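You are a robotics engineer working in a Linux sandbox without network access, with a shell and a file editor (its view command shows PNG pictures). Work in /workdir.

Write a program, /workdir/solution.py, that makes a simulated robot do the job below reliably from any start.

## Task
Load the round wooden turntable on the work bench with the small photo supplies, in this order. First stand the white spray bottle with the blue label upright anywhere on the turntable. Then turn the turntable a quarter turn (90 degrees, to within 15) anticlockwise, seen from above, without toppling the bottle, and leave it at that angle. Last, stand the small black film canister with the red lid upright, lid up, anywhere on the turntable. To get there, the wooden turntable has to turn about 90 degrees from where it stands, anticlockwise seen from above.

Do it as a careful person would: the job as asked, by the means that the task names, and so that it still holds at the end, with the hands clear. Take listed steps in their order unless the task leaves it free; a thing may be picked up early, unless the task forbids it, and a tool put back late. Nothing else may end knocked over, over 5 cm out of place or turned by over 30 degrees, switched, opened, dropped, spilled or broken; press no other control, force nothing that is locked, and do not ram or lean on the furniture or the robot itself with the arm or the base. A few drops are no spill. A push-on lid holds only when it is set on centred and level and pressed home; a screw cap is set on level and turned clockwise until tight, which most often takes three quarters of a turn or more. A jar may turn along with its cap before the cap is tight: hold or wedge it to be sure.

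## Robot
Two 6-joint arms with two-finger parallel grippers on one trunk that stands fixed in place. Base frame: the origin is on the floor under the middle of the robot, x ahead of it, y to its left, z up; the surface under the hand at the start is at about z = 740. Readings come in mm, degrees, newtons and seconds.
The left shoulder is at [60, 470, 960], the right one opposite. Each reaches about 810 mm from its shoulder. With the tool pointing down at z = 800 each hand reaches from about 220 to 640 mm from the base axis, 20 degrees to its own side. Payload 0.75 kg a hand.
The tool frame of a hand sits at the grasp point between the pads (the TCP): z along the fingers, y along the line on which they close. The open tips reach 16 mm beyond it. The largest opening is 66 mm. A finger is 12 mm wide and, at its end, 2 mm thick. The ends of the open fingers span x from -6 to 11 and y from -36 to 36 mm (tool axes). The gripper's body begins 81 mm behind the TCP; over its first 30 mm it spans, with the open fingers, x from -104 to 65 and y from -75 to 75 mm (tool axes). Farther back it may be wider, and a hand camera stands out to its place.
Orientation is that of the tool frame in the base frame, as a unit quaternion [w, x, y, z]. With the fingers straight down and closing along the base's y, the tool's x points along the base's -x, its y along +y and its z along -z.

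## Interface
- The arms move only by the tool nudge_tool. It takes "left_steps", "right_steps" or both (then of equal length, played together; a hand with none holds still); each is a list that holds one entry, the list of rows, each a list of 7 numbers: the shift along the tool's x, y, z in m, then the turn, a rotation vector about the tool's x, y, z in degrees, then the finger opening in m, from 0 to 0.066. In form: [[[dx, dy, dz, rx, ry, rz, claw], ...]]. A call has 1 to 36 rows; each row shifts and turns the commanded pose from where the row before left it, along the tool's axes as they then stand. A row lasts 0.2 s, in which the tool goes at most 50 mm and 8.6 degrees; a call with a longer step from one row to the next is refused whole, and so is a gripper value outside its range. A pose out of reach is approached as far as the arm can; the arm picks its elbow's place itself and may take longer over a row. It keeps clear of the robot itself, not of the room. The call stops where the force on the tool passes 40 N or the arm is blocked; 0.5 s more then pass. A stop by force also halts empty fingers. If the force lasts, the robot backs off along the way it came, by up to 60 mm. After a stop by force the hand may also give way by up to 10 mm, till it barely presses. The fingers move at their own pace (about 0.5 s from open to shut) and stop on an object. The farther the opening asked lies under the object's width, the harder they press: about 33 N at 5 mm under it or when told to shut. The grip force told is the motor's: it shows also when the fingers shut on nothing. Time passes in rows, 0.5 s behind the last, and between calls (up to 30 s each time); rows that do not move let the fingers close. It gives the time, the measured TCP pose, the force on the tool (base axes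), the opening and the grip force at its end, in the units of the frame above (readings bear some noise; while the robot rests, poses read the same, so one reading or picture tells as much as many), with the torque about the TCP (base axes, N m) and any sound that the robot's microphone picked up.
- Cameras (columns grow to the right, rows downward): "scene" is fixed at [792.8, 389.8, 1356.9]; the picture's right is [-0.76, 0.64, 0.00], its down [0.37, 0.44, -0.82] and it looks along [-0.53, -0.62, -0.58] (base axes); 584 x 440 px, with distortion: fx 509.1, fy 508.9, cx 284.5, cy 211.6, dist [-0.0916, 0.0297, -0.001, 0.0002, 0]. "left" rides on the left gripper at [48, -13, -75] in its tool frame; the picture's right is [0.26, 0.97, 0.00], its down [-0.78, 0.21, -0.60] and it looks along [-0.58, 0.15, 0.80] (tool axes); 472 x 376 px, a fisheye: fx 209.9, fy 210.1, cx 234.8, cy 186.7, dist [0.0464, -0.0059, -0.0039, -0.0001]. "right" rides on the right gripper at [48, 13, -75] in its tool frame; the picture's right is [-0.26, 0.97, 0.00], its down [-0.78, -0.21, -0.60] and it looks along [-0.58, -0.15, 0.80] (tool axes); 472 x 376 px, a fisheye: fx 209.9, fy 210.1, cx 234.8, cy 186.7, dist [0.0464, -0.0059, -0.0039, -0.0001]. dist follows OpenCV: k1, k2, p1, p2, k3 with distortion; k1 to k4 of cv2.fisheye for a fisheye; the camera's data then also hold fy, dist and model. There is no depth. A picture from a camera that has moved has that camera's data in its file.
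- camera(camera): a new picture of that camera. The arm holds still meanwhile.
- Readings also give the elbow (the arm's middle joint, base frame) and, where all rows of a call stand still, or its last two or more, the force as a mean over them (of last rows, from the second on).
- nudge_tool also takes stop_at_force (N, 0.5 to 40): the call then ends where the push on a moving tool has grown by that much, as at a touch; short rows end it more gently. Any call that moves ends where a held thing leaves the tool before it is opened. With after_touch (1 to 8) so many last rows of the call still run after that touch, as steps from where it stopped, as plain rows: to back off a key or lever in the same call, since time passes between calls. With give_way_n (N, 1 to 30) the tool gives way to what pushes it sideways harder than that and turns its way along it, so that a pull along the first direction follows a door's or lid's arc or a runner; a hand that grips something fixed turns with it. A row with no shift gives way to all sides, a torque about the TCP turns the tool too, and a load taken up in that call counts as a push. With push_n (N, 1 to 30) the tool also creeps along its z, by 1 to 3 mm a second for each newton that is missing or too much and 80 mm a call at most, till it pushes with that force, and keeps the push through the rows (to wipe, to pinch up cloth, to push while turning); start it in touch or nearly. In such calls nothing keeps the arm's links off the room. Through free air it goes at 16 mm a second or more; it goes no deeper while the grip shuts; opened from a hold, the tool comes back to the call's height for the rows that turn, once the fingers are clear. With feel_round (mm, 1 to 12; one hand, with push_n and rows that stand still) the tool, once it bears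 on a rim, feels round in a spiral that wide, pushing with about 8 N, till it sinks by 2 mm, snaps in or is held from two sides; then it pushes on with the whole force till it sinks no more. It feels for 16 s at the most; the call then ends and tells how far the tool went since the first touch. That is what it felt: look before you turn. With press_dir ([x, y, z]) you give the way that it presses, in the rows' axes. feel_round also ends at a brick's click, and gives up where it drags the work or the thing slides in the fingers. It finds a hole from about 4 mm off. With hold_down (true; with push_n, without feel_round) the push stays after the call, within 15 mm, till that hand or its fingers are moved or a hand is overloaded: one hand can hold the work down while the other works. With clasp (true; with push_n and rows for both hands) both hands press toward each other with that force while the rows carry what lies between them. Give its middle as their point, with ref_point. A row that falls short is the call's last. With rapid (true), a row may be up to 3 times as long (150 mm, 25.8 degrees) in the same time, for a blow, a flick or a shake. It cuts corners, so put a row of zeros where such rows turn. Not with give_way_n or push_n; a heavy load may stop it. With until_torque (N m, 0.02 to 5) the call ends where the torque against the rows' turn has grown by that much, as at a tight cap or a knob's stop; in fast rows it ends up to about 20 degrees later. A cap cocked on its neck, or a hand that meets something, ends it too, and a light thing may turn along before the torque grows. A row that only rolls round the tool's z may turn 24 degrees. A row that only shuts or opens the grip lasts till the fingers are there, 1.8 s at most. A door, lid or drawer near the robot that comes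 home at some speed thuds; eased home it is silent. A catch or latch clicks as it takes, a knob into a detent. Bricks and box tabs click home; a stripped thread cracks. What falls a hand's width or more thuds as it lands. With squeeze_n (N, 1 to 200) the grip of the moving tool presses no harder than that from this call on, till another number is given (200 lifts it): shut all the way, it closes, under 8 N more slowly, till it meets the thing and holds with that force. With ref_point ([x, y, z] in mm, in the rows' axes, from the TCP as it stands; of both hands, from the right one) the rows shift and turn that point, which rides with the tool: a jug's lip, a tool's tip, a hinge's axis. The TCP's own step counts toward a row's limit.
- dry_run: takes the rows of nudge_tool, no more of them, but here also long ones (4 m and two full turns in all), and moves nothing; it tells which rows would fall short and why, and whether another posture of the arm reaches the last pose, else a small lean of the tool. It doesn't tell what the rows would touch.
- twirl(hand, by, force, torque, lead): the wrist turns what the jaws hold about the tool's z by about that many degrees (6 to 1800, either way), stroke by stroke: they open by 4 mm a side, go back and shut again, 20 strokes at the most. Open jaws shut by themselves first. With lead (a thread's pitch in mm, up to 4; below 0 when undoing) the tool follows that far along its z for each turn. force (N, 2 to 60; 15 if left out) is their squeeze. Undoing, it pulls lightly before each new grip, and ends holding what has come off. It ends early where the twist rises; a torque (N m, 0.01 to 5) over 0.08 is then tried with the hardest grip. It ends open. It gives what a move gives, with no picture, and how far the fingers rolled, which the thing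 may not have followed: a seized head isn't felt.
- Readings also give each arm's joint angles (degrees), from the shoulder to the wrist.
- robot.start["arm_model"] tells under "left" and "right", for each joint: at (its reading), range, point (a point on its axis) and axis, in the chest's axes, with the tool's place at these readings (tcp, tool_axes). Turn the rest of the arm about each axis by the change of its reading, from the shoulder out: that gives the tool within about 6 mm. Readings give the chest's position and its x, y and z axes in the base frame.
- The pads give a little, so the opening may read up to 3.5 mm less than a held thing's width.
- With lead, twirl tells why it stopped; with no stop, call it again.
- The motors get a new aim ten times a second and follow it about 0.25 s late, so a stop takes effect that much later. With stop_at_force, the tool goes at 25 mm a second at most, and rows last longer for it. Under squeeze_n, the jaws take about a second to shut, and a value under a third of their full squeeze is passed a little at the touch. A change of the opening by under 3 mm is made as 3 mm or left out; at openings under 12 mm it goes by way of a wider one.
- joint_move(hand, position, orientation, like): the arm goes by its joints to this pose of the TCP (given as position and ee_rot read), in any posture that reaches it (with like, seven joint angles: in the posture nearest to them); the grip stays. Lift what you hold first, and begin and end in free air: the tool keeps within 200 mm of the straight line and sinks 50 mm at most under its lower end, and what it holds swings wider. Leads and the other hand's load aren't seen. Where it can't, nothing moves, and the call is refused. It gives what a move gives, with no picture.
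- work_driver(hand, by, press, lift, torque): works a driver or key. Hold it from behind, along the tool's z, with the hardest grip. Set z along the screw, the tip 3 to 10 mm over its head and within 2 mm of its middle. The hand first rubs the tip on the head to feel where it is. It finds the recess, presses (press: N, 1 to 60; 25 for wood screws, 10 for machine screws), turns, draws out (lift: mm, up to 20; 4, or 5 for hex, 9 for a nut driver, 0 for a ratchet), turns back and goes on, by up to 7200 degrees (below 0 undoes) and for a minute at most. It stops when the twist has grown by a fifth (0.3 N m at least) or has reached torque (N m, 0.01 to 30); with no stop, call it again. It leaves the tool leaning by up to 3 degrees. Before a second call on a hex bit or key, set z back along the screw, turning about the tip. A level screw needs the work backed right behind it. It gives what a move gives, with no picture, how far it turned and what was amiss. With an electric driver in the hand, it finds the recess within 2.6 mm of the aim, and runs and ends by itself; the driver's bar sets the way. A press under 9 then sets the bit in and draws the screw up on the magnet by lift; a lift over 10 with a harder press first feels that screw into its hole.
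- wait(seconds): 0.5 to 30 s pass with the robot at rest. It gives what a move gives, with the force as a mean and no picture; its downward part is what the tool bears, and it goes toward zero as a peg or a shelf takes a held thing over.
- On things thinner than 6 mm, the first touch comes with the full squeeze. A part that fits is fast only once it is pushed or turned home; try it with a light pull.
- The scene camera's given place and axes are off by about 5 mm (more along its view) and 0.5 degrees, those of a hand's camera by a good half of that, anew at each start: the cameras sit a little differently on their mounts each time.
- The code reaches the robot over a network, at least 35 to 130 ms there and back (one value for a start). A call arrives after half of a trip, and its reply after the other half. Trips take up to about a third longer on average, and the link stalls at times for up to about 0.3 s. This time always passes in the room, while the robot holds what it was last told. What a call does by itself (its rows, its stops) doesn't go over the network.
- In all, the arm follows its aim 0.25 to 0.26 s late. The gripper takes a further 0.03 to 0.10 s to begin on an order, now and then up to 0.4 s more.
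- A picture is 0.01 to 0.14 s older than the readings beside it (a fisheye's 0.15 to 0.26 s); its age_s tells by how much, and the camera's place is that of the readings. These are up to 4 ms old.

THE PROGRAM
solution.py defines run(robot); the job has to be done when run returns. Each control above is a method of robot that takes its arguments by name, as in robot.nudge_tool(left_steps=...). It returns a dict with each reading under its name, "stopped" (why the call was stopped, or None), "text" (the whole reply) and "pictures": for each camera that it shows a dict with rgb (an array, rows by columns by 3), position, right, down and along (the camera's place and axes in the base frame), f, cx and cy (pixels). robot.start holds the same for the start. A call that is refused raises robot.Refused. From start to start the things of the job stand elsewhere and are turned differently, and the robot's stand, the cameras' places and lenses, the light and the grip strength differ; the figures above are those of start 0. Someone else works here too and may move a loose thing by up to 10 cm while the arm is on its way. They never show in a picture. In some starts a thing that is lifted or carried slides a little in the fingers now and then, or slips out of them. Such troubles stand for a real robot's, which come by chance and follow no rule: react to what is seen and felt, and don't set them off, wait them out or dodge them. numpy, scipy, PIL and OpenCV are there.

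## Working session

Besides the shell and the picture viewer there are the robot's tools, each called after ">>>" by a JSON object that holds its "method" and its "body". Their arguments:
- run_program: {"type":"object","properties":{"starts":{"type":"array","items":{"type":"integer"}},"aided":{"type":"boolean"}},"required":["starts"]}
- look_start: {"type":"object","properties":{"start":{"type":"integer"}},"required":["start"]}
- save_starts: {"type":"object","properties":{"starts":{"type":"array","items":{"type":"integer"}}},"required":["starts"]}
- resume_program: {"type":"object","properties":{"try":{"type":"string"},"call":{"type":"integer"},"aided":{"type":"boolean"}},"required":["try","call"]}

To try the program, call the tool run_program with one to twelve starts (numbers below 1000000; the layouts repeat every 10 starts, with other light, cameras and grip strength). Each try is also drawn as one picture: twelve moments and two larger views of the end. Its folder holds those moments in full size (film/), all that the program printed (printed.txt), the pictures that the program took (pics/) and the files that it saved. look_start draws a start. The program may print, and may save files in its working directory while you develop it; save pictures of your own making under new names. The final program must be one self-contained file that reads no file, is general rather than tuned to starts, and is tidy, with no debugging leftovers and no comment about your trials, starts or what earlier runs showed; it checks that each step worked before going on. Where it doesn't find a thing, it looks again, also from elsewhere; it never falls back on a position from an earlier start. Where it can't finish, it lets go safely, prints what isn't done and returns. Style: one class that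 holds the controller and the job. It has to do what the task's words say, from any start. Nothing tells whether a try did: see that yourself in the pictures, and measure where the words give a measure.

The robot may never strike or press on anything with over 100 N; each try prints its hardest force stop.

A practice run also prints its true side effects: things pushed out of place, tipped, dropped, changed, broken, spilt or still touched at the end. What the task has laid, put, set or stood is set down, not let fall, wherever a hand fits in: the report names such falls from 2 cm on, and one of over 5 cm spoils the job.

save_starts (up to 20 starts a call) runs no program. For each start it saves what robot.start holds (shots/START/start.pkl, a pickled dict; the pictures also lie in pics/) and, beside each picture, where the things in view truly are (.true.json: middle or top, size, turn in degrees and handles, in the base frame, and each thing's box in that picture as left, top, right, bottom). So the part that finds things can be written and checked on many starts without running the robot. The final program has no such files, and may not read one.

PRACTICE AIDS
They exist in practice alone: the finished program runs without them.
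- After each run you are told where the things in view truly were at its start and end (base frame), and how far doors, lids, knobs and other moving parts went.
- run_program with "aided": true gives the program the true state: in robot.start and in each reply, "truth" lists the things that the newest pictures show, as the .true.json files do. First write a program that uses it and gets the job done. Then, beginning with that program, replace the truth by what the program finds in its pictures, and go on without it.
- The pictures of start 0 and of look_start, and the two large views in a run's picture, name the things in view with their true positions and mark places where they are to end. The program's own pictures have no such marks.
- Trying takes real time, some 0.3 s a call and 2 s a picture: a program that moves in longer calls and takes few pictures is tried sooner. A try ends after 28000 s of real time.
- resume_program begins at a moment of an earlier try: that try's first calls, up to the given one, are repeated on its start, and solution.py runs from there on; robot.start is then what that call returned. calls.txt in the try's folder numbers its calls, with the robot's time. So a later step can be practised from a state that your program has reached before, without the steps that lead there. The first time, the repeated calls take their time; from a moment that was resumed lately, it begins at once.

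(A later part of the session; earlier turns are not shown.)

View /workdir/dev/z.png

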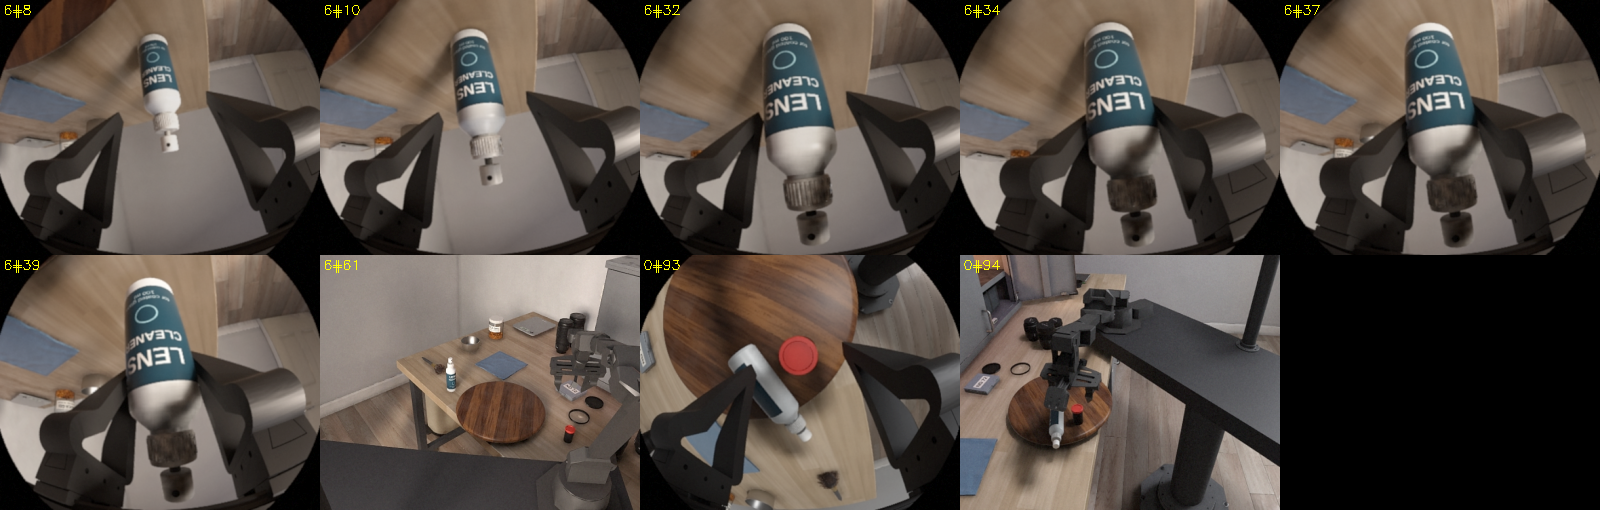

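```bash
cd /workdir && wc -l dev/*.py && cat dev/vis.py
```

```text
    38 dev/base.py
   553 dev/ctl.py
   840 dev/full.py
    45 dev/logwrap.py
    19 dev/mont.py
    11 dev/ov.py
    13 dev/pk.py
    13 dev/quiet.py
     9 dev/runm.py
    20 dev/summ.py
    17 dev/t1.py
    14 dev/t2.py
    17 dev/t3.py
    40 dev/t4.py
    26 dev/t5.py
    10 dev/t6.py
    26 dev/t_scene.py
     9 dev/tab.py
    26 dev/truecam.py
   287 dev/vis.py
    13 dev/zoom.py
  2046 total
from functools import lru_cache
from itertools import product
from types import SimpleNamespace as Record

import cv2
import numpy as np
from scipy.ndimage import gaussian_filter1d, maximum_filter1d
from scipy.spatial import cKDTree
from scipy.spatial.transform import Rotation

UP = np.array([0.0, 0.0, 1.0])
BENCH_Z = 740.0
PLATTER_Z = BENCH_Z + 33.0
LIGHT, WARM, RED = range(3)
SCAN_PITCH = 50.0
LEANS = [(0, 0), (4.5, 0), (2.25, 3.9), (-2.25, 3.9), (-4.5, 0), (-2.25, -3.9), (2.25, -3.9)]


# ---------------------------------------------------------------- the things

def ramp(value, low, high):
    """-1 at or below low, +1 at or above high, linear in between."""
    return np.clip(2.0 * (value - low) / (high - low) - 1.0, -1.0, 1.0)


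def bottle_tone(inner, outer, height):
    """White plastic and blue label are both colder than the wood round them."""
    colder = ramp(outer[..., WARM] - inner[..., WARM], -0.12, 0.12)
    lighter = ramp(inner[..., LIGHT] - outer[..., LIGHT], -0.3, 0.3)
    return np.where(outer[..., WARM] > -0.15, colder, lighter) * 0.5 + ramp(-inner[..., WARM], 0.0, 0.16) * 0.5


def canister_tone(inner, outer, height):
    """A red lid on a black body."""
    lid = ramp(inner[..., RED] - np.maximum(outer[..., RED], 0.1), 0.0, 0.25)
    body = ramp(outer[..., LIGHT] - inner[..., LIGHT], 0.0, 0.5)
    return np.where(height > 45.0, lid, body)


def platter_tone(inner, outer, height):
    """Red-brown wood, warmer than the bench and the floor."""
    return ramp(inner[..., WARM] + inner[..., RED] - outer[..., WARM] - outer[..., RED], -0.15, 0.25) * 0.5 \
        + ramp(inner[..., WARM] + inner[..., RED], -0.1, 0.2) * 0.5


def solid(name, profile, tone, **more):
    """A solid of revolution, from (height, radius) pairs listed from its foot up."""
    rings = [profile[0]]
    for a, b in zip(profile, profile[1:]):
        rings += list(np.linspace(a, b, int((b[0] - a[0]) / 10) + 2)[1:])
    rings = np.array(rings, float)
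    return Record(name=name, rings=rings, height=rings[-1, 0], radius=rings[:, 1].max(), tone=tone, **more)


BOTTLE = solid("spray bottle", [(0, 20), (93.5, 20), (103.5, 11), (104, 13.5), (121, 13.5), (121.5, 3),
                                (127, 3), (127.5, 8.5), (143, 8.5)], bottle_tone, grip_heights=(74, 82))
CANISTER = solid("film canister", [(0, 15), (45.5, 15.5), (46, 17), (52, 17)], canister_tone,
                 grip_heights=(34, 40, 46, 52))
PLATTER = solid("turntable", [(13, 161), (17, 165), (29, 165), (33, 161)], platter_tone)


def unit(vector):
    return vector / np.linalg.norm(vector, axis=-1, keepdims=True)


def rotation(degrees):
    """The matrix of a rotation vector."""
    return Rotation.from_rotvec(degrees, degrees=True).as_matrix()


def heading(degrees):
    return np.array([np.cos(np.radians(degrees)), np.sin(np.radians(degrees)), 0.0])


# ---------------------------------------------------------------- pictures

def project(view, points):
    """Pixels of points in the base frame."""
    x, y, z = np.moveaxis((points - view.eye) @ view.axes.T, -1, 0)
    k = view.dist
    if view.fisheye:
        off_axis = np.maximum(np.hypot(x, y), 1e-9)
        a = np.minimum(np.arctan2(off_axis, z), 1.6)
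        gain = a * (1 + k[0] * a**2 + k[1] * a**4 + k[2] * a**6 + k[3] * a**8) / off_axis
        u, v = x * gain, y * gain
    else:
        x, y = x / np.maximum(z, 50.0), y / np.maximum(z, 50.0)
        r2 = np.minimum(x * x + y * y, 1.2)
        gain = 1 + k[0] * r2 + k[1] * r2**2 + k[4] * r2**3
        u = x * gain + 2 * k[2] * x * y + k[3] * (r2 + 2 * x * x)
        v = y * gain + k[2] * (r2 + 2 * y * y) + 2 * k[3] * x * y
    return np.stack([u, v], -1) * view.focal + view.centre


def sample(image, pixels):
    """Bilinear values of an image at a 2-D array of pixels; zero outside it."""
    return cv2.remap(image, pixels.astype(np.float32), None, cv2.INTER_LINEAR)


def edge_map(rgb):
    """Crisp edges as the cosine and sine of twice their direction; soft shading gives nothing."""
    def slopes(sigma):
        smooth = cv2.GaussianBlur(rgb, (0, 0), sigma)
        return [cv2.Sobel(smooth, cv2.CV_32F, *order) / level @ mix for order in ((1, 0), (0, 1))]

    level = 8 * (cv2.GaussianBlur(rgb, (0, 0), 3.0) + 12.0)
    mix = np.array([[0.25, 0.5, 0.25], [1, 0, -1], [0.5, -1, 0.5]], np.float32).T
    (dx, dy), (soft_x, soft_y) = slopes(0.7), slopes(3.0)
    xx, yy, xy = (dx * dx).sum(2), (dy * dy).sum(2), (dx * dy).sum(2)
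    energy = xx + yy + 1e-9
    crisp = np.clip(energy - (dx * soft_x + dy * soft_y).sum(2), 0, energy)
    weight = crisp / (0.5 * crisp + 0.5 * cv2.dilate(crisp, np.ones((3, 3))) + 0.012**2) / energy
    return np.dstack([(xx - yy) * weight, 2 * xy * weight])


def make_view(picture, pivot=None):
    """A picture with its camera model and the colour and edge maps that the searches use."""
    view = Record(eye=np.array(picture["position"], float), rgb=picture["rgb"],
                  axes=np.array([picture["right"], picture["down"], picture["along"]], float),
                  focal=np.array([picture["f"], picture.get("fy", picture["f"])]),
                  centre=np.array([picture["cx"], picture["cy"]]),
                  dist=np.append(picture.get("dist", []), np.zeros(5)),
                  fisheye=picture.get("model") == "fisheye")
    view.pivot = view.eye if pivot is None else pivot
    view.lean_doubt, view.height_doubt = (0.1, 1.0) if pivot is None else (3.5, 5.0)
    rgb = np.asarray(picture["rgb"], np.float32)
    r, g, b = np.moveaxis(np.log(cv2.GaussianBlur(rgb, (0, 0), 0.7) + 12.0), -1, 0)
    colour = np.dstack([(r + 2 * g + b) / 4, r - b, r - 2 * g + b])
    view.clear = np.ones(rgb.shape[:2], np.float32)
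    if view.fisheye:
        rows, cols = np.indices(rgb.shape[:2])
        view.clear[np.hypot(cols - view.centre[0], rows - view.centre[1]) > 0.49 * rgb.shape[1]] = 0
    grid = np.stack(np.meshgrid(np.arange(400, 850, 12.0), np.arange(-450, 450, 12.0), [BENCH_Z]), -1)[:, :, 0]
    pixels = project(view, grid)
    bench = sample(colour, pixels)[sample(view.clear, pixels) > 0.99]
    if len(bench) < 50:
        bench = colour[view.clear > 0]
    bench = bench[bench[:, LIGHT] >= np.median(bench[:, LIGHT])]
    view.colour = colour - np.median(bench, axis=0)
    view.edges = edge_map(rgb)
    return view


# ---------------------------------------------------------------- finding things

def surface(thing, middle, axis):
    """Rings of points on the thing."""
    side = unit(np.cross(axis, [0.48, 0.6, 0.64]))
    angle = np.linspace(0, 2 * np.pi, 32 if thing.radius < 50 else 96, endpoint=False)[:, None]
    circle = np.cos(angle) * side + np.sin(angle) * np.cross(axis, side)
    height, radius = thing.rings.T[:, :, None, None]
    return middle + (height - thing.height / 2) * axis + radius * circle


def outline(view, thing, middle, axis, count):
    """Evenly spread points of the thing's silhouette, with their outward normals in the picture."""
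    points = surface(thing, middle, axis)
    pixels = project(view, points)
    low, size = pixels.min((0, 1)), np.ptp(pixels, axis=(0, 1))
    zoom = 240.0 / size.max()
    drawn = np.round(((pixels - low) * zoom + 2) * 16).astype(np.int32)
    mask = np.zeros((245, 245), np.uint8)
    for i in range(len(drawn) - 1):
        cv2.fillConvexPoly(mask, cv2.convexHull(drawn[i:i + 2].reshape(-1, 2)), 1, shift=4)
    border = max(cv2.findContours(mask, cv2.RETR_EXTERNAL, cv2.CHAIN_APPROX_NONE)[0], key=len)[:, 0]
    border = (border - 2.0) / zoom + low
    pick = np.linspace(0, len(border), count, endpoint=False).astype(int)
    along = gaussian_filter1d(border, 3.0, axis=0, order=1, mode="wrap")[pick] + 1e-9
    border = gaussian_filter1d(border, 1.5, axis=0, mode="wrap")[pick]
    nearest = cKDTree(pixels.reshape(-1, 2)).query(border)[1]
    return Record(pixels=border, normals=unit(along[:, ::-1] * [-1, 1]), points=points.reshape(-1, 3)[nearest],
                  heights=thing.rings[nearest // points.shape[1], 0],
                  width=2 * thing.radius * view.focal[0] / np.linalg.norm(middle - view.eye))


def evidence(view, thing, line, pixels):
    """How well each of the pixels (trials by outline points) suits its place on the outline, -1 to 1."""
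    nx, ny = line.normals.T
    edge = sample(view.edges, pixels)
    edge = edge[..., 0] * (nx * nx - ny * ny) + edge[..., 1] * 2 * nx * ny
    step = line.normals * np.clip(0.1 * line.width, 2.0, 5.0)
    tone = thing.tone(sample(view.colour, pixels - step), sample(view.colour, pixels + step), line.heights)
    return (0.6 * edge + 0.4 * tone) * sample(view.clear, pixels)


def leaned(view, lean):
    """The view as it is if the camera leans by these two angles (about x and y) from where it is read."""
    turn = rotation([lean[0], lean[1], 0.0])
    return Record(**{**vars(view), "axes": view.axes @ turn.T, "eye": view.pivot + turn @ (view.eye - view.pivot)})


def scan(view, thing, spot, axis):
    """Slides the outline over a level square round the spot; gives the best score and its place."""
    pixel = project(view, spot + np.array([[0, 0, 0], [1, 0, 0], [0, 1, 0]]))
    if np.any(pixel[0] < -20) or np.any(pixel[0] > np.array(view.clear.shape[::-1]) + 20):
        return -1.0, spot
    line = outline(view, thing, spot, axis, 48)
    per_mm = pixel[1:] - pixel[0]
    counts = np.ceil(SCAN_PITCH * np.linalg.norm(per_mm, axis=1) / np.clip(0.07 * line.width, 1.3, 2.5)).astype(int)
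    shifts = np.stack(np.meshgrid(*(SCAN_PITCH * np.linspace(-0.5, 0.5, n + 1) for n in counts)), -1).reshape(-1, 2)
    score = evidence(view, thing, line, line.pixels + (shifts @ per_mm)[:, None]).mean(1)
    return score.max(), spot + np.append(shifts[score.argmax()], 0)


def fit(view, thing, middle, axis, lean=(0, 0), held=False):
    """Fits the thing's outline to the picture, from a guess.

    The unknowns are a shift (mm) and a turn (degrees) of the thing, and the camera's lean. A thing that is not
    held keeps its height and its tilt.
    """
    spread = np.array([12, 12, 12, 8, 8, 8, 0.1, 0.1] if held else
                      [40, 40, view.height_doubt, 0.1, 0.1, 15, view.lean_doubt, view.lean_doubt])
    dice = np.random.default_rng(0)

    def seen_at(points, q):
        return project(leaned(view, q[6:]), points @ rotation(q[3:6]).T + middle + q[:3])

    def traced(q):
        return outline(leaned(view, q[6:]), thing, middle + q[:3], rotation(q[3:6]) @ axis, 120)

    def oddness(q):
        return 0.006 * ((q / spread) ** 2).sum(-1)

    q = np.append(np.zeros(6), lean)
    line = traced(q)
    for radius in np.geomspace(np.clip(0.15 * line.width, 1.5, 15.0), 0.2, 10):
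        points = (line.points - middle - q[:3]) @ rotation(q[3:6])
        base = seen_at(points, q)
        slope = np.stack([((seen_at(points, q + 0.1 * e) - base) * line.normals).sum(1) / 0.1 for e in np.eye(8)], 1)
        pace = (4 * radius + 1) / 40
        table = evidence(view, thing, line, line.pixels + pace * np.arange(-40, 41)[:, None, None] * line.normals)
        table = maximum_filter1d(table, 1 + 2 * int(0.25 * radius / pace), axis=0)
        table = gaussian_filter1d(table, 0.2 * radius / pace, axis=0)
        scatter = np.linalg.inv(slope.T @ slope / len(slope) * 4 / radius**2 + np.diag(1 / spread**2))
        trials = dice.standard_normal((2000, 8)) * np.linspace(0, 1, 2000)[:, None] ** 0.25
        trials = trials @ np.linalg.cholesky(scatter).T
        index = np.clip(np.round(trials @ slope.T / pace).astype(int) + 40, 0, 80)
        q = q + trials[np.argmax(np.take_along_axis(table, index, 0).mean(1) - oddness(q + trials))]
        line = traced(q)
    seen = sample(view.clear, line.pixels[None]).mean()
    score = evidence(view, thing, line, line.pixels[None]).mean() / max(seen, 0.75) - oddness(q)
    return Record(score=score, middle=middle + q[:3], axis=rotation(q[3:6]) @ axis, lean=q[6:], line=line)


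def search(view, thing, poses, leans, keep=6):
    """Looks for the thing round each (middle, axis); gives the best fits, the likeliest first."""
    views = [(lean, leaned(view, lean)) for lean in leans]
    hits = [(*scan(seen, thing, middle, axis), axis, lean) for lean, seen in views for middle, axis in poses]
    picks = []
    for _, middle, axis, lean in sorted(hits, key=lambda hit: -hit[0]):
        if len(picks) < keep and all(np.linalg.norm(middle - m) > 12 or axis @ a < 0.5 for m, a, _ in picks):
            picks.append((middle, axis, lean))
    return sorted((fit(view, thing, *pick) for pick in picks), key=lambda found: -found.score)


def spots_round(point, radius):
    """A grid of places in front of the robot, no farther than radius from the point."""
    steps = np.arange(-np.ceil(radius / SCAN_PITCH), np.ceil(radius / SCAN_PITCH) + 1) * SCAN_PITCH
    return [np.array([point[0] + x, point[1] + y, 0.0]) for x in steps for y in steps
            if np.hypot(x, y) <= radius + SCAN_PITCH / 2 and 170 < point[0] + x < 900]


def grain(view, centre):
    """The platter's wood grain as seen from straight above, 1.5 mm a pixel; zero where it is hidden."""
    x, y = np.meshgrid(*[1.5 * np.arange(-110, 111)] * 2)
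    pixels = project(view, centre + np.dstack([x, y, np.full(x.shape, PLATTER.height / 2)]))
    colour = sample(view.colour, pixels)
    disc = (np.hypot(x, y) < PLATTER.radius - 12) & (sample(view.clear, pixels) > 0.99)
    wood = disc & (colour[..., WARM] + colour[..., RED] > -0.12) & (colour[..., RED] < 0.45)
    wood = cv2.erode(wood.astype(np.float32), np.ones((5, 5)))

    def mean(image, sigma):
        return cv2.GaussianBlur(image * wood, (0, 0), sigma) / (cv2.GaussianBlur(wood, (0, 0), sigma) + 1e-6)

    detail = mean(colour[..., LIGHT], 1.2) - mean(colour[..., LIGHT], 7.0)
    return wood * np.clip(detail / np.sqrt(mean(detail**2, 12.0) + 1e-4), -1.5, 1.5)


def grain_turn(before, after):
    """How alike two grain pictures are (0 to 1), and the anticlockwise angle that makes them so."""
    def likeness(angle):
        turned = cv2.warpAffine(before, cv2.getRotationMatrix2D((110, 110), -float(angle), 1), before.shape)
        return cv2.matchTemplate(after, turned[8:-8, 8:-8], cv2.TM_CCORR).max()

    rough = max(np.arange(-135, 225, 3), key=likeness)
    angle = max(rough + np.arange(-2, 2.1, 0.5), key=likeness)
    return likeness(angle) / np.sqrt(((before**2).sum() + 500) * ((after**2).sum() + 500)), angle
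```

```bash
cd /workdir && cat dev/ctl.py
```

```text
# ---------------------------------------------------------------- the gripper

def block(front, back):
    """Points that fill the space between two rectangles, each given as (z, x from, x to, y from, y to)."""
    def steps(a, b):
        return np.linspace(a, b, int(np.max(np.abs(np.subtract(a, b))) / 13) + 2)

    return np.array([(x, y, z) for z, x0, x1, y0, y1 in steps(front, back) for x in steps(x0, x1) for y in steps(y0, y1)])


def finger_points(opening):
    """The two fingers, in the tool's axes."""
    sections = [(16, -4, 9, 0, 3), (10, -6, 11, 0, 5), (4, -8, 13, 1, 8), (-4, -11, 15, 1, 11),
                (-45, -26, 28, 4, 26), (-76, -18, 18, 6, 26)]
    finger = np.vstack([block(a, b) for a, b in zip(sections, sections[1:])]) + [0, opening / 2, 0]
    return finger, finger * [1, -1, 1]


GRIPPER_BODY = np.vstack([
    block((-78, -19, 19, -75, 75), (-100, -19, 19, -75, 75)),      # rail
    block((-72, 19, 60, -25, 25), (-95, 19, 65, -25, 25)),         # hand camera
    block((-88, -40, -19, -26, 26), (-137, -40, 20, -26, 26)),     # motor
    block((-95, -104, -40, -26, 26), (-137, -118, -40, -26, 26)),  # bracket
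    block((-137, -32, 32, -32, 32), (-230, -32, 32, -32, 32))])    # wrist


@lru_cache(maxsize=None)
def gripper_points(opening):
    return np.vstack([GRIPPER_BODY, *finger_points(opening)])


def ease(count):
    """Parts of the way, in count steps that start and end gently."""
    return (1 - np.cos(np.linspace(0, np.pi, count + 1)[1:])) / 2


def tool_axes(azimuth, tilt, sway=0.0, roll=0.0):
    """A tool that points down, tilted towards the azimuth, swayed sideways and rolled about its own z."""
    return rotation([0, 0, azimuth]) @ rotation([0, 180 - tilt, 0]) @ rotation([sway, 0, 0]) @ rotation([0, 0, roll])


def grasp_axes(axis, across, tilt):
    """A tool that closes across a thing's axis and points at its foot, tilted towards the direction across."""
    cos, sin = heading(tilt)[:2]
    x, z = -across * cos - axis * sin, across * sin - axis * cos
    return np.column_stack([x, np.cross(z, x), z])


def post(found, thing):
    """An upright cylinder (middle, radius, top) that encloses a thing."""
    if found.axis[2] > 0.5:
        return found.middle, thing.radius, found.middle[2] + thing.height / 2
    return found.middle, thing.height / 2, found.middle[2] + thing.radius


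def least_gap(beside, above):
    """The least distance from a solid of points that lie so far beside its wall and above its top."""
    return np.where((beside > 0) & (above > 0), np.hypot(beside, above), np.maximum(beside, above)).min()


def crowding(gap):
    """What it costs to pass something by this gap."""
    return max(0.0, 25.0 - gap) ** 2 / 50.0


def bearing(vector):
    return np.degrees(np.arctan2(vector[1], vector[0]))


def apart(a, b):
    """Distance as seen from above."""
    return np.linalg.norm((a - b)[..., :2], axis=-1)


HANDS = ("left", "right")
OPEN = 66.0
UPPER_ARM, FOREARM, TOOL_LENGTH = 306.0, 300.0, 200.0
BEAM_FRONT, BEAM_TOP = 195.0, 850.0
TRAVEL_Z = 1000.0


class Job:
    """The controller and the job."""

    def __init__(self, robot):
        self.robot = robot
        self.readings = dict(robot.start)
        chest = np.array(robot.start["chest position"])
        self.shoulder = {hand: chest + robot.start["arm_model"][hand]["point"][1] for hand in HANDS}
        self.aim = {hand: self.pose(hand) for hand in HANDS}
        self.claw = {hand: OPEN for hand in HANDS}
        self.platter = None
        self.scene_platter = None
        self.first_grain = None
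        self.known = {}

    # ------------------------------------------------------------ moving

    def pose(self, hand):
        w, x, y, z = self.readings[hand + "_ee_rot"]
        return np.array(self.readings[hand + "_position"], float), Rotation.from_quat([x, y, z, w]).as_matrix()

    def facing(self, hand, point, tilt):
        """Tool axes that tilt straight away from the shoulder."""
        return tool_axes(bearing(point - self.shoulder[hand]), tilt)

    def polar(self, hand, position, axes):
        """A pose as (distance, height, azimuth, tilt, sway, roll) about the shoulder."""
        azimuth = bearing(position - self.shoulder[hand])
        tilt, sway, roll = Rotation.from_matrix(tool_axes(azimuth, 0).T @ axes).as_euler("YXZ", degrees=True)
        return np.array([apart(position, self.shoulder[hand]), position[2], azimuth, -tilt, sway, roll])

    def cartesian(self, hand, polar):
        position = self.shoulder[hand] + polar[0] * heading(polar[2])
        return np.append(position[:2], polar[1]), tool_axes(*polar[2:])

    def follow(self, hand, poses):
        """Commands the poses, one a row; False if the robot stopped on the way."""
        for first in range(0, len(poses), 36):
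            rows = []
            for position, axes in poses[first:first + 36]:
                last, last_axes = self.aim[hand]
                turn = Rotation.from_matrix(last_axes.T @ axes).as_rotvec(degrees=True)
                rows.append(np.r_[(position - last) @ last_axes / 1000, turn, self.claw[hand] / 1000].tolist())
                self.aim[hand] = position, axes
            self.readings.update(self.robot.nudge_tool(**{hand + "_steps": [rows]}))
            if self.readings["stopped"]:
                self.aim[hand] = self.pose(hand)
                return False
        return True

    def move(self, hand, position, axes=None, pace=30.0):
        """Eases to a pose at about pace mm a row. Without axes, the tool keeps its attitude to the arm."""
        start = self.polar(hand, *self.aim[hand])
        change = self.polar(hand, position, self.aim[hand][1] if axes is None else axes) - start
        if axes is None:
            change[3:] = 0
        length = np.linalg.norm([*change[:2], np.radians(change[2]) * (start[0] + max(change[0], 0))])
        count = int(max(length / pace, np.abs(change[2:]).sum() / 5.4)) + 1
        return self.follow(hand, [self.cartesian(hand, start + part * change) for part in ease(count)])

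    def shift(self, hand, by, pace=10.0):
        return self.move(hand, self.aim[hand][0] + by, pace=pace)

    def travel(self, hand, position, axes):
        """Goes up, across above everything on the bench, and down to the pose."""
        if self.aim[hand][0][2] < TRAVEL_Z - 30:
            self.shift(hand, UP * (TRAVEL_Z - self.aim[hand][0][2]), pace=30)
        above = np.append(position[:2], max(position[2], TRAVEL_Z))
        return self.move(hand, above, axes) and (position[2] >= TRAVEL_Z or self.move(hand, position, axes, pace=20))

    def park(self, hand, azimuth=0.0):
        position = self.shoulder[hand] + 280 * heading(azimuth) + 70 * UP
        if np.linalg.norm(self.aim[hand][0] - position) > 5:
            self.travel(hand, position, self.facing(hand, position, 20))

    def grip(self, hand, opening):
        self.claw[hand] = opening
        self.follow(hand, [self.aim[hand]])

    def holds(self, hand, thing):
        return abs(self.readings[hand + "_opening"] - 2 * thing.radius + 2) < 7

    def back_off(self, hand, distance=140.0):
        """Draws the fingers back the way they point, rising first by as much as the arm sags."""
        self.shift(hand, 12 * UP, pace=6)
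        self.shift(hand, -distance * self.aim[hand][1][:, 2], pace=15)

    def touch_down(self, hand, height):
        """Lowers the hand in small steps till it no longer follows, which is expected near this height."""
        heights = []
        for _ in range(30):
            gap = self.pose(hand)[0][2] - height
            if gap < -25 or not self.shift(hand, -UP * max(3.0, gap - 9), pace=4):
                return False
            heights.append(self.pose(hand)[0][2])
            lag = heights[-1] - self.aim[hand][0][2]
            if lag > 22 or (len(heights) > 2 and heights[-3] - heights[-1] < 2.0 and lag > 8):
                return True
        return False

    # ------------------------------------------------------------ planning

    def elbow(self, hand, position, axes):
        """Where the elbow is at this pose; None if the arm cannot take the pose with ease."""
        shoulder = self.shoulder[hand]
        wrist = position - TOOL_LENGTH * axes[:, 2]
        span = np.linalg.norm(wrist - shoulder)
        if span > UPPER_ARM + FOREARM - 10 or apart(wrist, shoulder) < 140:
            return None
        ahead = (wrist - shoulder) / span
        side = unit(np.cross(UP, ahead))
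        along = (span**2 + UPPER_ARM**2 - FOREARM**2) / (2 * span)
        elbow = shoulder + along * ahead + np.sqrt(UPPER_ARM**2 - along**2) * np.cross(ahead, side)
        bend, sway = axes[:, 2] @ np.cross(side, unit(wrist - elbow)), abs(axes[:, 2] @ side)
        return elbow if sway < 0.01 or bend > max(0.12, 0.25 * sway) else None

    def clearance(self, hand, position, axes, opening, posts):
        """The least gap between the arm and the bench, the robot's own beam or the posts."""
        elbow = self.elbow(hand, position, axes)
        if elbow is None:
            return -np.inf
        forearm = np.linspace(elbow, position - TOOL_LENGTH * axes[:, 2], 15)
        gaps = []
        for points, girth in ((gripper_points(opening) @ axes.T + position, 0), (forearm, 38)):
            gaps.append(points[:, 2].min() - girth - BENCH_Z + 12)
            gaps.append(least_gap(points[:, 0] - BEAM_FRONT, points[:, 2] - BEAM_TOP) - girth + 4)
            gaps += [least_gap(apart(points, middle) - radius, points[:, 2] - top) - girth for middle, radius, top in posts]
        return min(gaps)

    def others(self, thing=None):
        return [post(self.known[other.name], other) for other in (BOTTLE, CANISTER)
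                if other is not thing and other.name in self.known]

    def plan_spot(self, hand, thing, tilt, height):
        """(cost, place of the TCP) for standing the thing on the platter: the bottle is best off in the middle."""
        posts = self.others(thing)
        best = np.inf, None
        toward = bearing(self.shoulder[hand] - self.platter)
        spots = [(r, 0) for r in range(0, 121, 20)] if thing is BOTTLE else \
            [(r, a) for r in (60, 90, 115) for a in range(-120, 121, 20)]
        for radius, angle in spots:
            position = np.append((self.platter + radius * heading(toward + angle))[:2], PLATTER_Z + height)
            axes = self.facing(hand, position, tilt)
            gap = self.clearance(hand, position, axes, OPEN, [(self.platter, PLATTER.radius, PLATTER_Z - 12)]
                                 + [(middle, r + 15, top + 5) for middle, r, top in posts])
            cost = crowding(gap) + radius / (40 if thing is BOTTLE else 200) + abs(angle) / 100
            if gap > 5 and cost < best[0] and self.elbow(hand, position + 40 * UP, axes) is not None:
                best = cost, position
        return best

    def plan_grasp(self, thing, found, hands=HANDS):
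        """The roomiest way to take the thing from where it is, such that it can then be stood on the platter."""
        posts = self.others(thing) + [(self.platter, PLATTER.radius, PLATTER_Z - 12 * self.on_platter(found))]
        standing = found.axis[2] > 0.5
        plans = []
        for hand, tilt, height in product(hands, range(-25, 91, 5), thing.grip_heights):
            position = found.middle + (height - thing.height / 2) * found.axis
            position[2] = max(position[2], found.middle[2] + 5 * (thing is CANISTER))
            body = GRIPPER_BODY @ tool_axes(0, tilt).T
            headroom = least_gap(np.hypot(body[:, 0], body[:, 1]) - thing.rings[-1, 1], body[:, 2] + height - thing.height)
            for swing, opening in product(range(-90, 91, 10) if standing else (-20, 0, 20), (OPEN, 2 * thing.radius + 16)):
                across = heading(bearing(position - self.shoulder[hand]) + swing) if standing else \
                    rotation(swing * found.axis) @ -UP
                axes = grasp_axes(found.axis, across, tilt)
                gap = self.clearance(hand, position, axes, opening, posts)
                if gap > 0 and headroom > 10:
                    cost = crowding(gap) + crowding(headroom + 8) + abs(tilt - 30) / 15 + abs(swing) / 20 \
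                        + (height - thing.grip_heights[0]) ** 2 / 80 + (OPEN - opening) / 16 \
                        + max(0, apart(position, self.shoulder[hand]) - 500) / 200
                    plans.append(Record(cost=cost, hand=hand, axes=axes, offset=position - found.middle, gap=gap,
                                        tilt=tilt, height=height, opening=opening, swing=swing))
        best, spots = None, {}
        for plan in sorted(plans, key=lambda p: p.cost):
            if best and plan.cost > best.cost:
                break
            position = found.middle + plan.offset
            way = (position + 70 * UP, self.hover(position, plan.axes))
            if any(self.elbow(plan.hand, point, plan.axes) is None for point in way) or \
                    abs(self.polar(plan.hand, position, plan.axes)[5]) > 165:
                continue
            key = plan.hand, plan.tilt, plan.height
            if key not in spots:
                spots[key] = self.plan_spot(plan.hand, thing, plan.tilt, plan.height)[0]
            plan.cost += spots[key]
            if plan.cost < (best.cost if best else np.inf):
                best = plan
        return best

    @staticmethod
    def hover(position, axes):
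        """Where the hand waits and looks before it goes in."""
        point = position - 150 * axes[:, 2]
        return np.append(point[:2], max(point[2], position[2] + 125))

    # ------------------------------------------------------------ seeing

    def look(self, camera):
        picture = self.robot.camera(camera=camera)["pictures"][camera]
        if camera == "scene":
            return make_view(picture)
        position, axes = self.pose(camera)
        view = make_view(picture, position)
        for finger in finger_points(self.readings[camera + "_opening"]):
            pixels = project(view, finger @ axes.T + position)
            cv2.fillConvexPoly(view.clear, cv2.convexHull(pixels.astype(np.int32)), 0)
        return view

    def on_platter(self, found):
        return apart(found.middle, self.platter) < PLATTER.radius

    def seek(self, view, thing, around, radius, lying=False):
        """Fits of the thing near a place, on the bench or on the platter, the likeliest first."""
        axes = [heading(a) for a in range(0, 360, 15)] if lying else [UP]
        rise = thing.radius if lying else thing.height / 2
        poses = []
        for spot in spots_round(around, radius):
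            beyond = apart(spot, self.platter) - PLATTER.radius
            poses += [(spot + UP * (floor + rise), axis) for axis in axes
                      for floor, there in ((BENCH_Z, beyond > -30), (PLATTER_Z, beyond < 20)) if there]
        fits = search(view, thing, poses, LEANS if view.fisheye and not lying else LEANS[:1])
        return [f for f in fits if (apart(f.middle, self.platter) - PLATTER.radius)
                * np.sign(f.middle[2] - rise - (BENCH_Z + PLATTER_Z) / 2) < 5]

    def views(self):
        """Pictures of the bench: the scene camera's, then the hand cameras' from several places."""
        yield self.look("scene")
        for azimuth, hand in product((30, 0, 55, -25), HANDS):
            self.park(hand, azimuth if hand == "right" else -azimuth)
            yield self.look(hand)
            yield self.look("scene")

    def find_platter(self):
        for view in self.views():
            poses = [(spot + UP * (BENCH_Z + PLATTER.height / 2), UP) for spot in spots_round((500, 0), 600)]
            found = search(view, PLATTER, poses, LEANS[:1], keep=3)[0]
            print('platter', found.score.round(2), found.middle.round())  #D
            if found.score > 0.5:
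                self.platter = found.middle
                self.first_grain = grain(leaned(view, found.lean), found.middle)
                return True
        return False

    def platter_in(self, view):
        """Fits the platter near its known place; None if it does not show well."""
        poses = [(spot + UP * (BENCH_Z + PLATTER.height / 2), UP) for spot in spots_round(self.platter, 100)]
        found = search(view, PLATTER, poses, LEANS if view.fisheye else LEANS[:1], keep=3)[0]
        print('platter_in', found.score.round(2), found.middle.round(), found.lean.round(1))  #D
        return found if found.score > 0.45 else None

    def look_at_platter(self, hand):
        """Brings the hand's camera over the platter's near side and takes the platter's place from there."""
        position = np.append((self.platter + 110 * heading(bearing(self.shoulder[hand] - self.platter)))[:2], TRAVEL_Z)
        self.claw[hand] = OPEN
        self.travel(hand, position, self.facing(hand, position, 25))
        view = self.look(hand)
        found = self.platter_in(view)
        if found:
            self.platter = found.middle
        return view

    def platter_angle(self, hand):
        """How far the platter has turned since the start; None if no camera can tell."""
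        for take in (lambda: self.look("scene"), lambda: self.park(hand) or self.look("scene"),
                     lambda: self.look_at_platter(hand)):
            view = take()
            found = self.platter_in(view)
            if found:
                likeness, angle = grain_turn(self.first_grain, grain(leaned(view, found.lean), found.middle))
                print('angle', likeness.round(2), angle)  #D
                if likeness > 0.4:
                    return angle
        return None

    def sightings(self, thing):
        """Places where the thing may be, from one picture after another."""
        tried = []
        for view in self.views():
            fits = self.seek(view, thing, (500, 0), 700)
            if thing.name in self.known:
                fits += self.seek(view, thing, self.known[thing.name].middle, 200, lying=True)
            for found in sorted(fits, key=lambda f: -f.score)[:2]:
                print('sighting', thing.name, found.score.round(2), found.middle.round(), found.axis.round(1))  #D
                if found.score > 0.52 and all(apart(found.middle, other) > 50 for other in tried):
                    tried.append(found.middle)
                    yield found

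    def inspect(self, hand, thing, guess, radius):
        """The thing as the hand's camera sees it near the guess; None if it is not there."""
        view = self.look(hand)
        fits = self.seek(view, thing, guess.middle, radius)[:1]
        if guess.axis[2] < 0.5 or not fits or fits[0].score < 0.55:
            fits += self.seek(view, thing, guess.middle, radius, lying=True)[:1]
        for f in fits: print('inspect', thing.name, f.score.round(2), f.middle.round(1), f.axis.round(1), f.lean.round(1))  #D
        return max((found for found in fits if found.score > 0.48), key=lambda found: found.score, default=None)

    # ------------------------------------------------------------ taking and setting down

    def close_in(self, thing, found):
        """Steers open fingers round the thing by the hand's camera; gives the plan, or None if it is not there."""
        plan = None
        for _ in range(4):
            previous, plan = plan, self.plan_grasp(thing, found)
            if plan is None:
                return None
            print('plan', plan.hand, plan.tilt, plan.swing, plan.height, plan.opening, round(plan.gap), round(plan.cost, 1))  #D
            hand = plan.hand
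            self.park(HANDS[hand == "left"])
            self.claw[hand] = OPEN
            point = self.hover(found.middle + plan.offset, plan.axes)
            if np.linalg.norm(point - self.aim[hand][0]) > 60:
                self.travel(hand, point, plan.axes)
            else:
                self.move(hand, point, plan.axes)
            guess, found = found, self.inspect(hand, thing, found, 130)
            if found is None:
                return None
            self.known[thing.name] = found
            if apart(found.middle, guess.middle) > 25 or found.axis @ guess.axis < 0.99:
                continue
            for distance in (80, 40):
                self.move(hand, found.middle + plan.offset - distance * plan.axes[:, 2], pace=15)
                guess, found = found, self.inspect(hand, thing, found, 130)
                if found is None or apart(found.middle, guess.middle) > 20:
                    self.back_off(hand, 140 - distance)
                    found = found or guess
                    break
            else:
                self.known[thing.name] = found
                return plan
        return None

    def take(self, thing, plan):
        """Goes the last stretch and grips; True if the thing is between the fingers."""
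        hand, target = plan.hand, self.known[thing.name].middle + plan.offset
        self.claw[hand] = plan.opening
        self.shift(hand, target - self.pose(hand)[0], pace=7)
        error = target - self.pose(hand)[0]
        if 2.5 < np.linalg.norm(error) < 9:
            self.shift(hand, error, pace=5)
        self.look(hand)  #D
        self.grip(hand, 0)
        return self.holds(hand, thing)

    def in_hand(self, hand, thing, hold):
        """Looks at the held thing; hold and the result are its middle and axis in the tool's axes."""
        position, axes = self.pose(hand)
        found = fit(self.look(hand), thing, position + axes @ hold[0], axes @ hold[1], held=True)
        print('in_hand', found.score.round(2), ((found.middle - position) @ axes).round(1), (found.axis @ axes).round(2))  #D
        return ((found.middle - position) @ axes, found.axis @ axes) if found.score > 0.4 else hold

    def carry(self, thing, plan):
        """Lifts the held thing, brings it over the platter and sets it down; False if it was lost on the way."""
        hand, found = plan.hand, self.known[thing.name]
        start, axes = self.pose(hand)
        hold = (found.middle - start) @ axes, found.axis @ axes
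        hold = self.in_hand(hand, thing, hold)
        height = plan.height if found.axis[2] < 0.5 else start[2] - (PLATTER_Z if self.on_platter(found) else BENCH_Z)
        spot = self.plan_spot(hand, thing, plan.tilt, plan.height)[1]
        level = PLATTER_Z + height + 20
        self.shift(hand, UP * (level + 8 - self.aim[hand][0][2]))
        if self.holds(hand, thing) and self.pose(hand)[0][2] < level - 5:
            self.shift(hand, UP * (level - self.pose(hand)[0][2]))
        if not self.holds(hand, thing):
            return False
        hold = self.in_hand(hand, thing, hold)
        self.move(hand, np.append(spot[:2], self.aim[hand][0][2]), self.facing(hand, spot, plan.tilt), pace=18)
        if not self.holds(hand, thing):
            return False
        hold = self.in_hand(hand, thing, hold)
        self.touch_down(hand, PLATTER_Z + height)
        if not self.holds(hand, thing):
            return False
        self.shift(hand, 6 * UP, pace=4)
        return True

    def load(self, thing):
        """Stands the thing upright on the platter, wherever it is."""
        for _ in range(6):
            plan = next(filter(None, (self.close_in(thing, found) for found in self.sightings(thing))), None)
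            if plan is None:
                return False
            hand = plan.hand
            set_down = self.take(thing, plan) and self.carry(thing, plan)
            guess = Record(middle=self.pose(hand)[0], axis=UP)
            self.grip(hand, OPEN if set_down else plan.opening)
            if not set_down: self.look(hand); self.look("scene")  #D
            self.back_off(hand)
            found = self.inspect(hand, thing, guess, 100)
            self.known[thing.name] = found or guess
            if set_down and found and found.axis[2] > 0.5 and apart(found.middle, self.platter) < 140:
                return True
            self.park(hand)
        return False

    # ------------------------------------------------------------ turning

    def fingertip_pose(self, hand, angle, radius, tilt, height=PLATTER_Z):
        """The pose that puts the shut fingers' tip over this place on the platter."""
        tip = np.append((self.platter + radius * heading(angle))[:2], height)
        axes = self.facing(hand, tip, tilt)
        return tip - axes @ [7, 0, 16], axes

    def plan_stroke(self, hand, by):
        """(first angle, radius, tilt) of a fingertip stroke that keeps clear of what rides on the platter.

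        The tip is drawn towards the shoulder as it lifts, so a stroke that ends nearest the shoulder is the most exact.
        """
        near = bearing(self.shoulder[hand] - self.platter)
        plans = []
        for end, radius, tilt in product(range(-90, 91, 10), (125, 138), (10, 20, 30, 40)):
            gaps = []
            for part in np.linspace(0, 1, 5):
                turn = rotation([0, 0, part * by])
                posts = [(self.platter + turn @ (middle - self.platter) if apart(middle, self.platter) < PLATTER.radius
                          else middle, r + 20, top + 5) for middle, r, top in self.others()]
                gaps.append(self.clearance(hand, *self.fingertip_pose(hand, near + end - (1 - part) * by, radius, tilt), 0, posts))
            if min(gaps) > -5:
                plans.append((crowding(min(gaps)) + abs(end - 0.15 * by) / 20 + abs(tilt - 20) / 20 + radius / 30,
                              near + end - by, radius, tilt))
        return min(plans)[1:] if plans else None

    def stroke(self, hand, by):
        """Rests the fingertips on the platter and leads it round by this angle."""
        plan = self.plan_stroke(hand, by)
        print('stroke', by, plan)  #D
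        if plan is None:
            return False
        first, radius, tilt = plan
        self.claw[hand] = 0
        self.travel(hand, *self.fingertip_pose(hand, first, radius, tilt, PLATTER_Z + 25))
        touch = self.fingertip_pose(hand, first, radius, tilt)[0][2]
        if self.touch_down(hand, touch + 2):
            height = PLATTER_Z + self.aim[hand][0][2] - touch
            self.look("scene")  #D
            self.follow(hand, [self.fingertip_pose(hand, first + part * by, radius, tilt, height)
                               for part in ease(min(36, 8 + int(abs(by) / 3)))])
            self.look("scene")  #D
        self.shift(hand, 45 * UP, pace=5)
        self.shift(hand, -120 * self.aim[hand][1][:, 2], pace=25)
        return True

    def turn_to(self, goal, within):
        """Turns the platter till it is seen to stand at this angle from its first."""
        hand = min(HANDS, key=lambda h: apart(self.platter, self.shoulder[h]))
        self.park(HANDS[hand == "left"])
        for _ in range(5):
            angle = self.platter_angle(hand)
            if angle is None:
                return False
            if abs(goal - angle) <= within:
                return True
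            self.look_at_platter(hand)
            self.stroke(hand, goal - angle)
        return False

    def run(self):
        steps = [("find the turntable", self.find_platter),
                 ("stand the spray bottle on the turntable", lambda: self.load(BOTTLE)),
                 ("turn the turntable a quarter turn", lambda: self.turn_to(90, 5)),
                 ("stand the film canister on the turntable", lambda: self.load(CANISTER)),
                 ("leave the turntable at its angle", lambda: self.turn_to(90, 11))]
        while steps and steps[0][1]():
            steps.pop(0)
        for hand in HANDS:
            self.park(hand)
        print("Not done: " + "; ".join(name for name, _ in steps) if steps else "Done.")


def run(robot):
    Job(robot).run()
```

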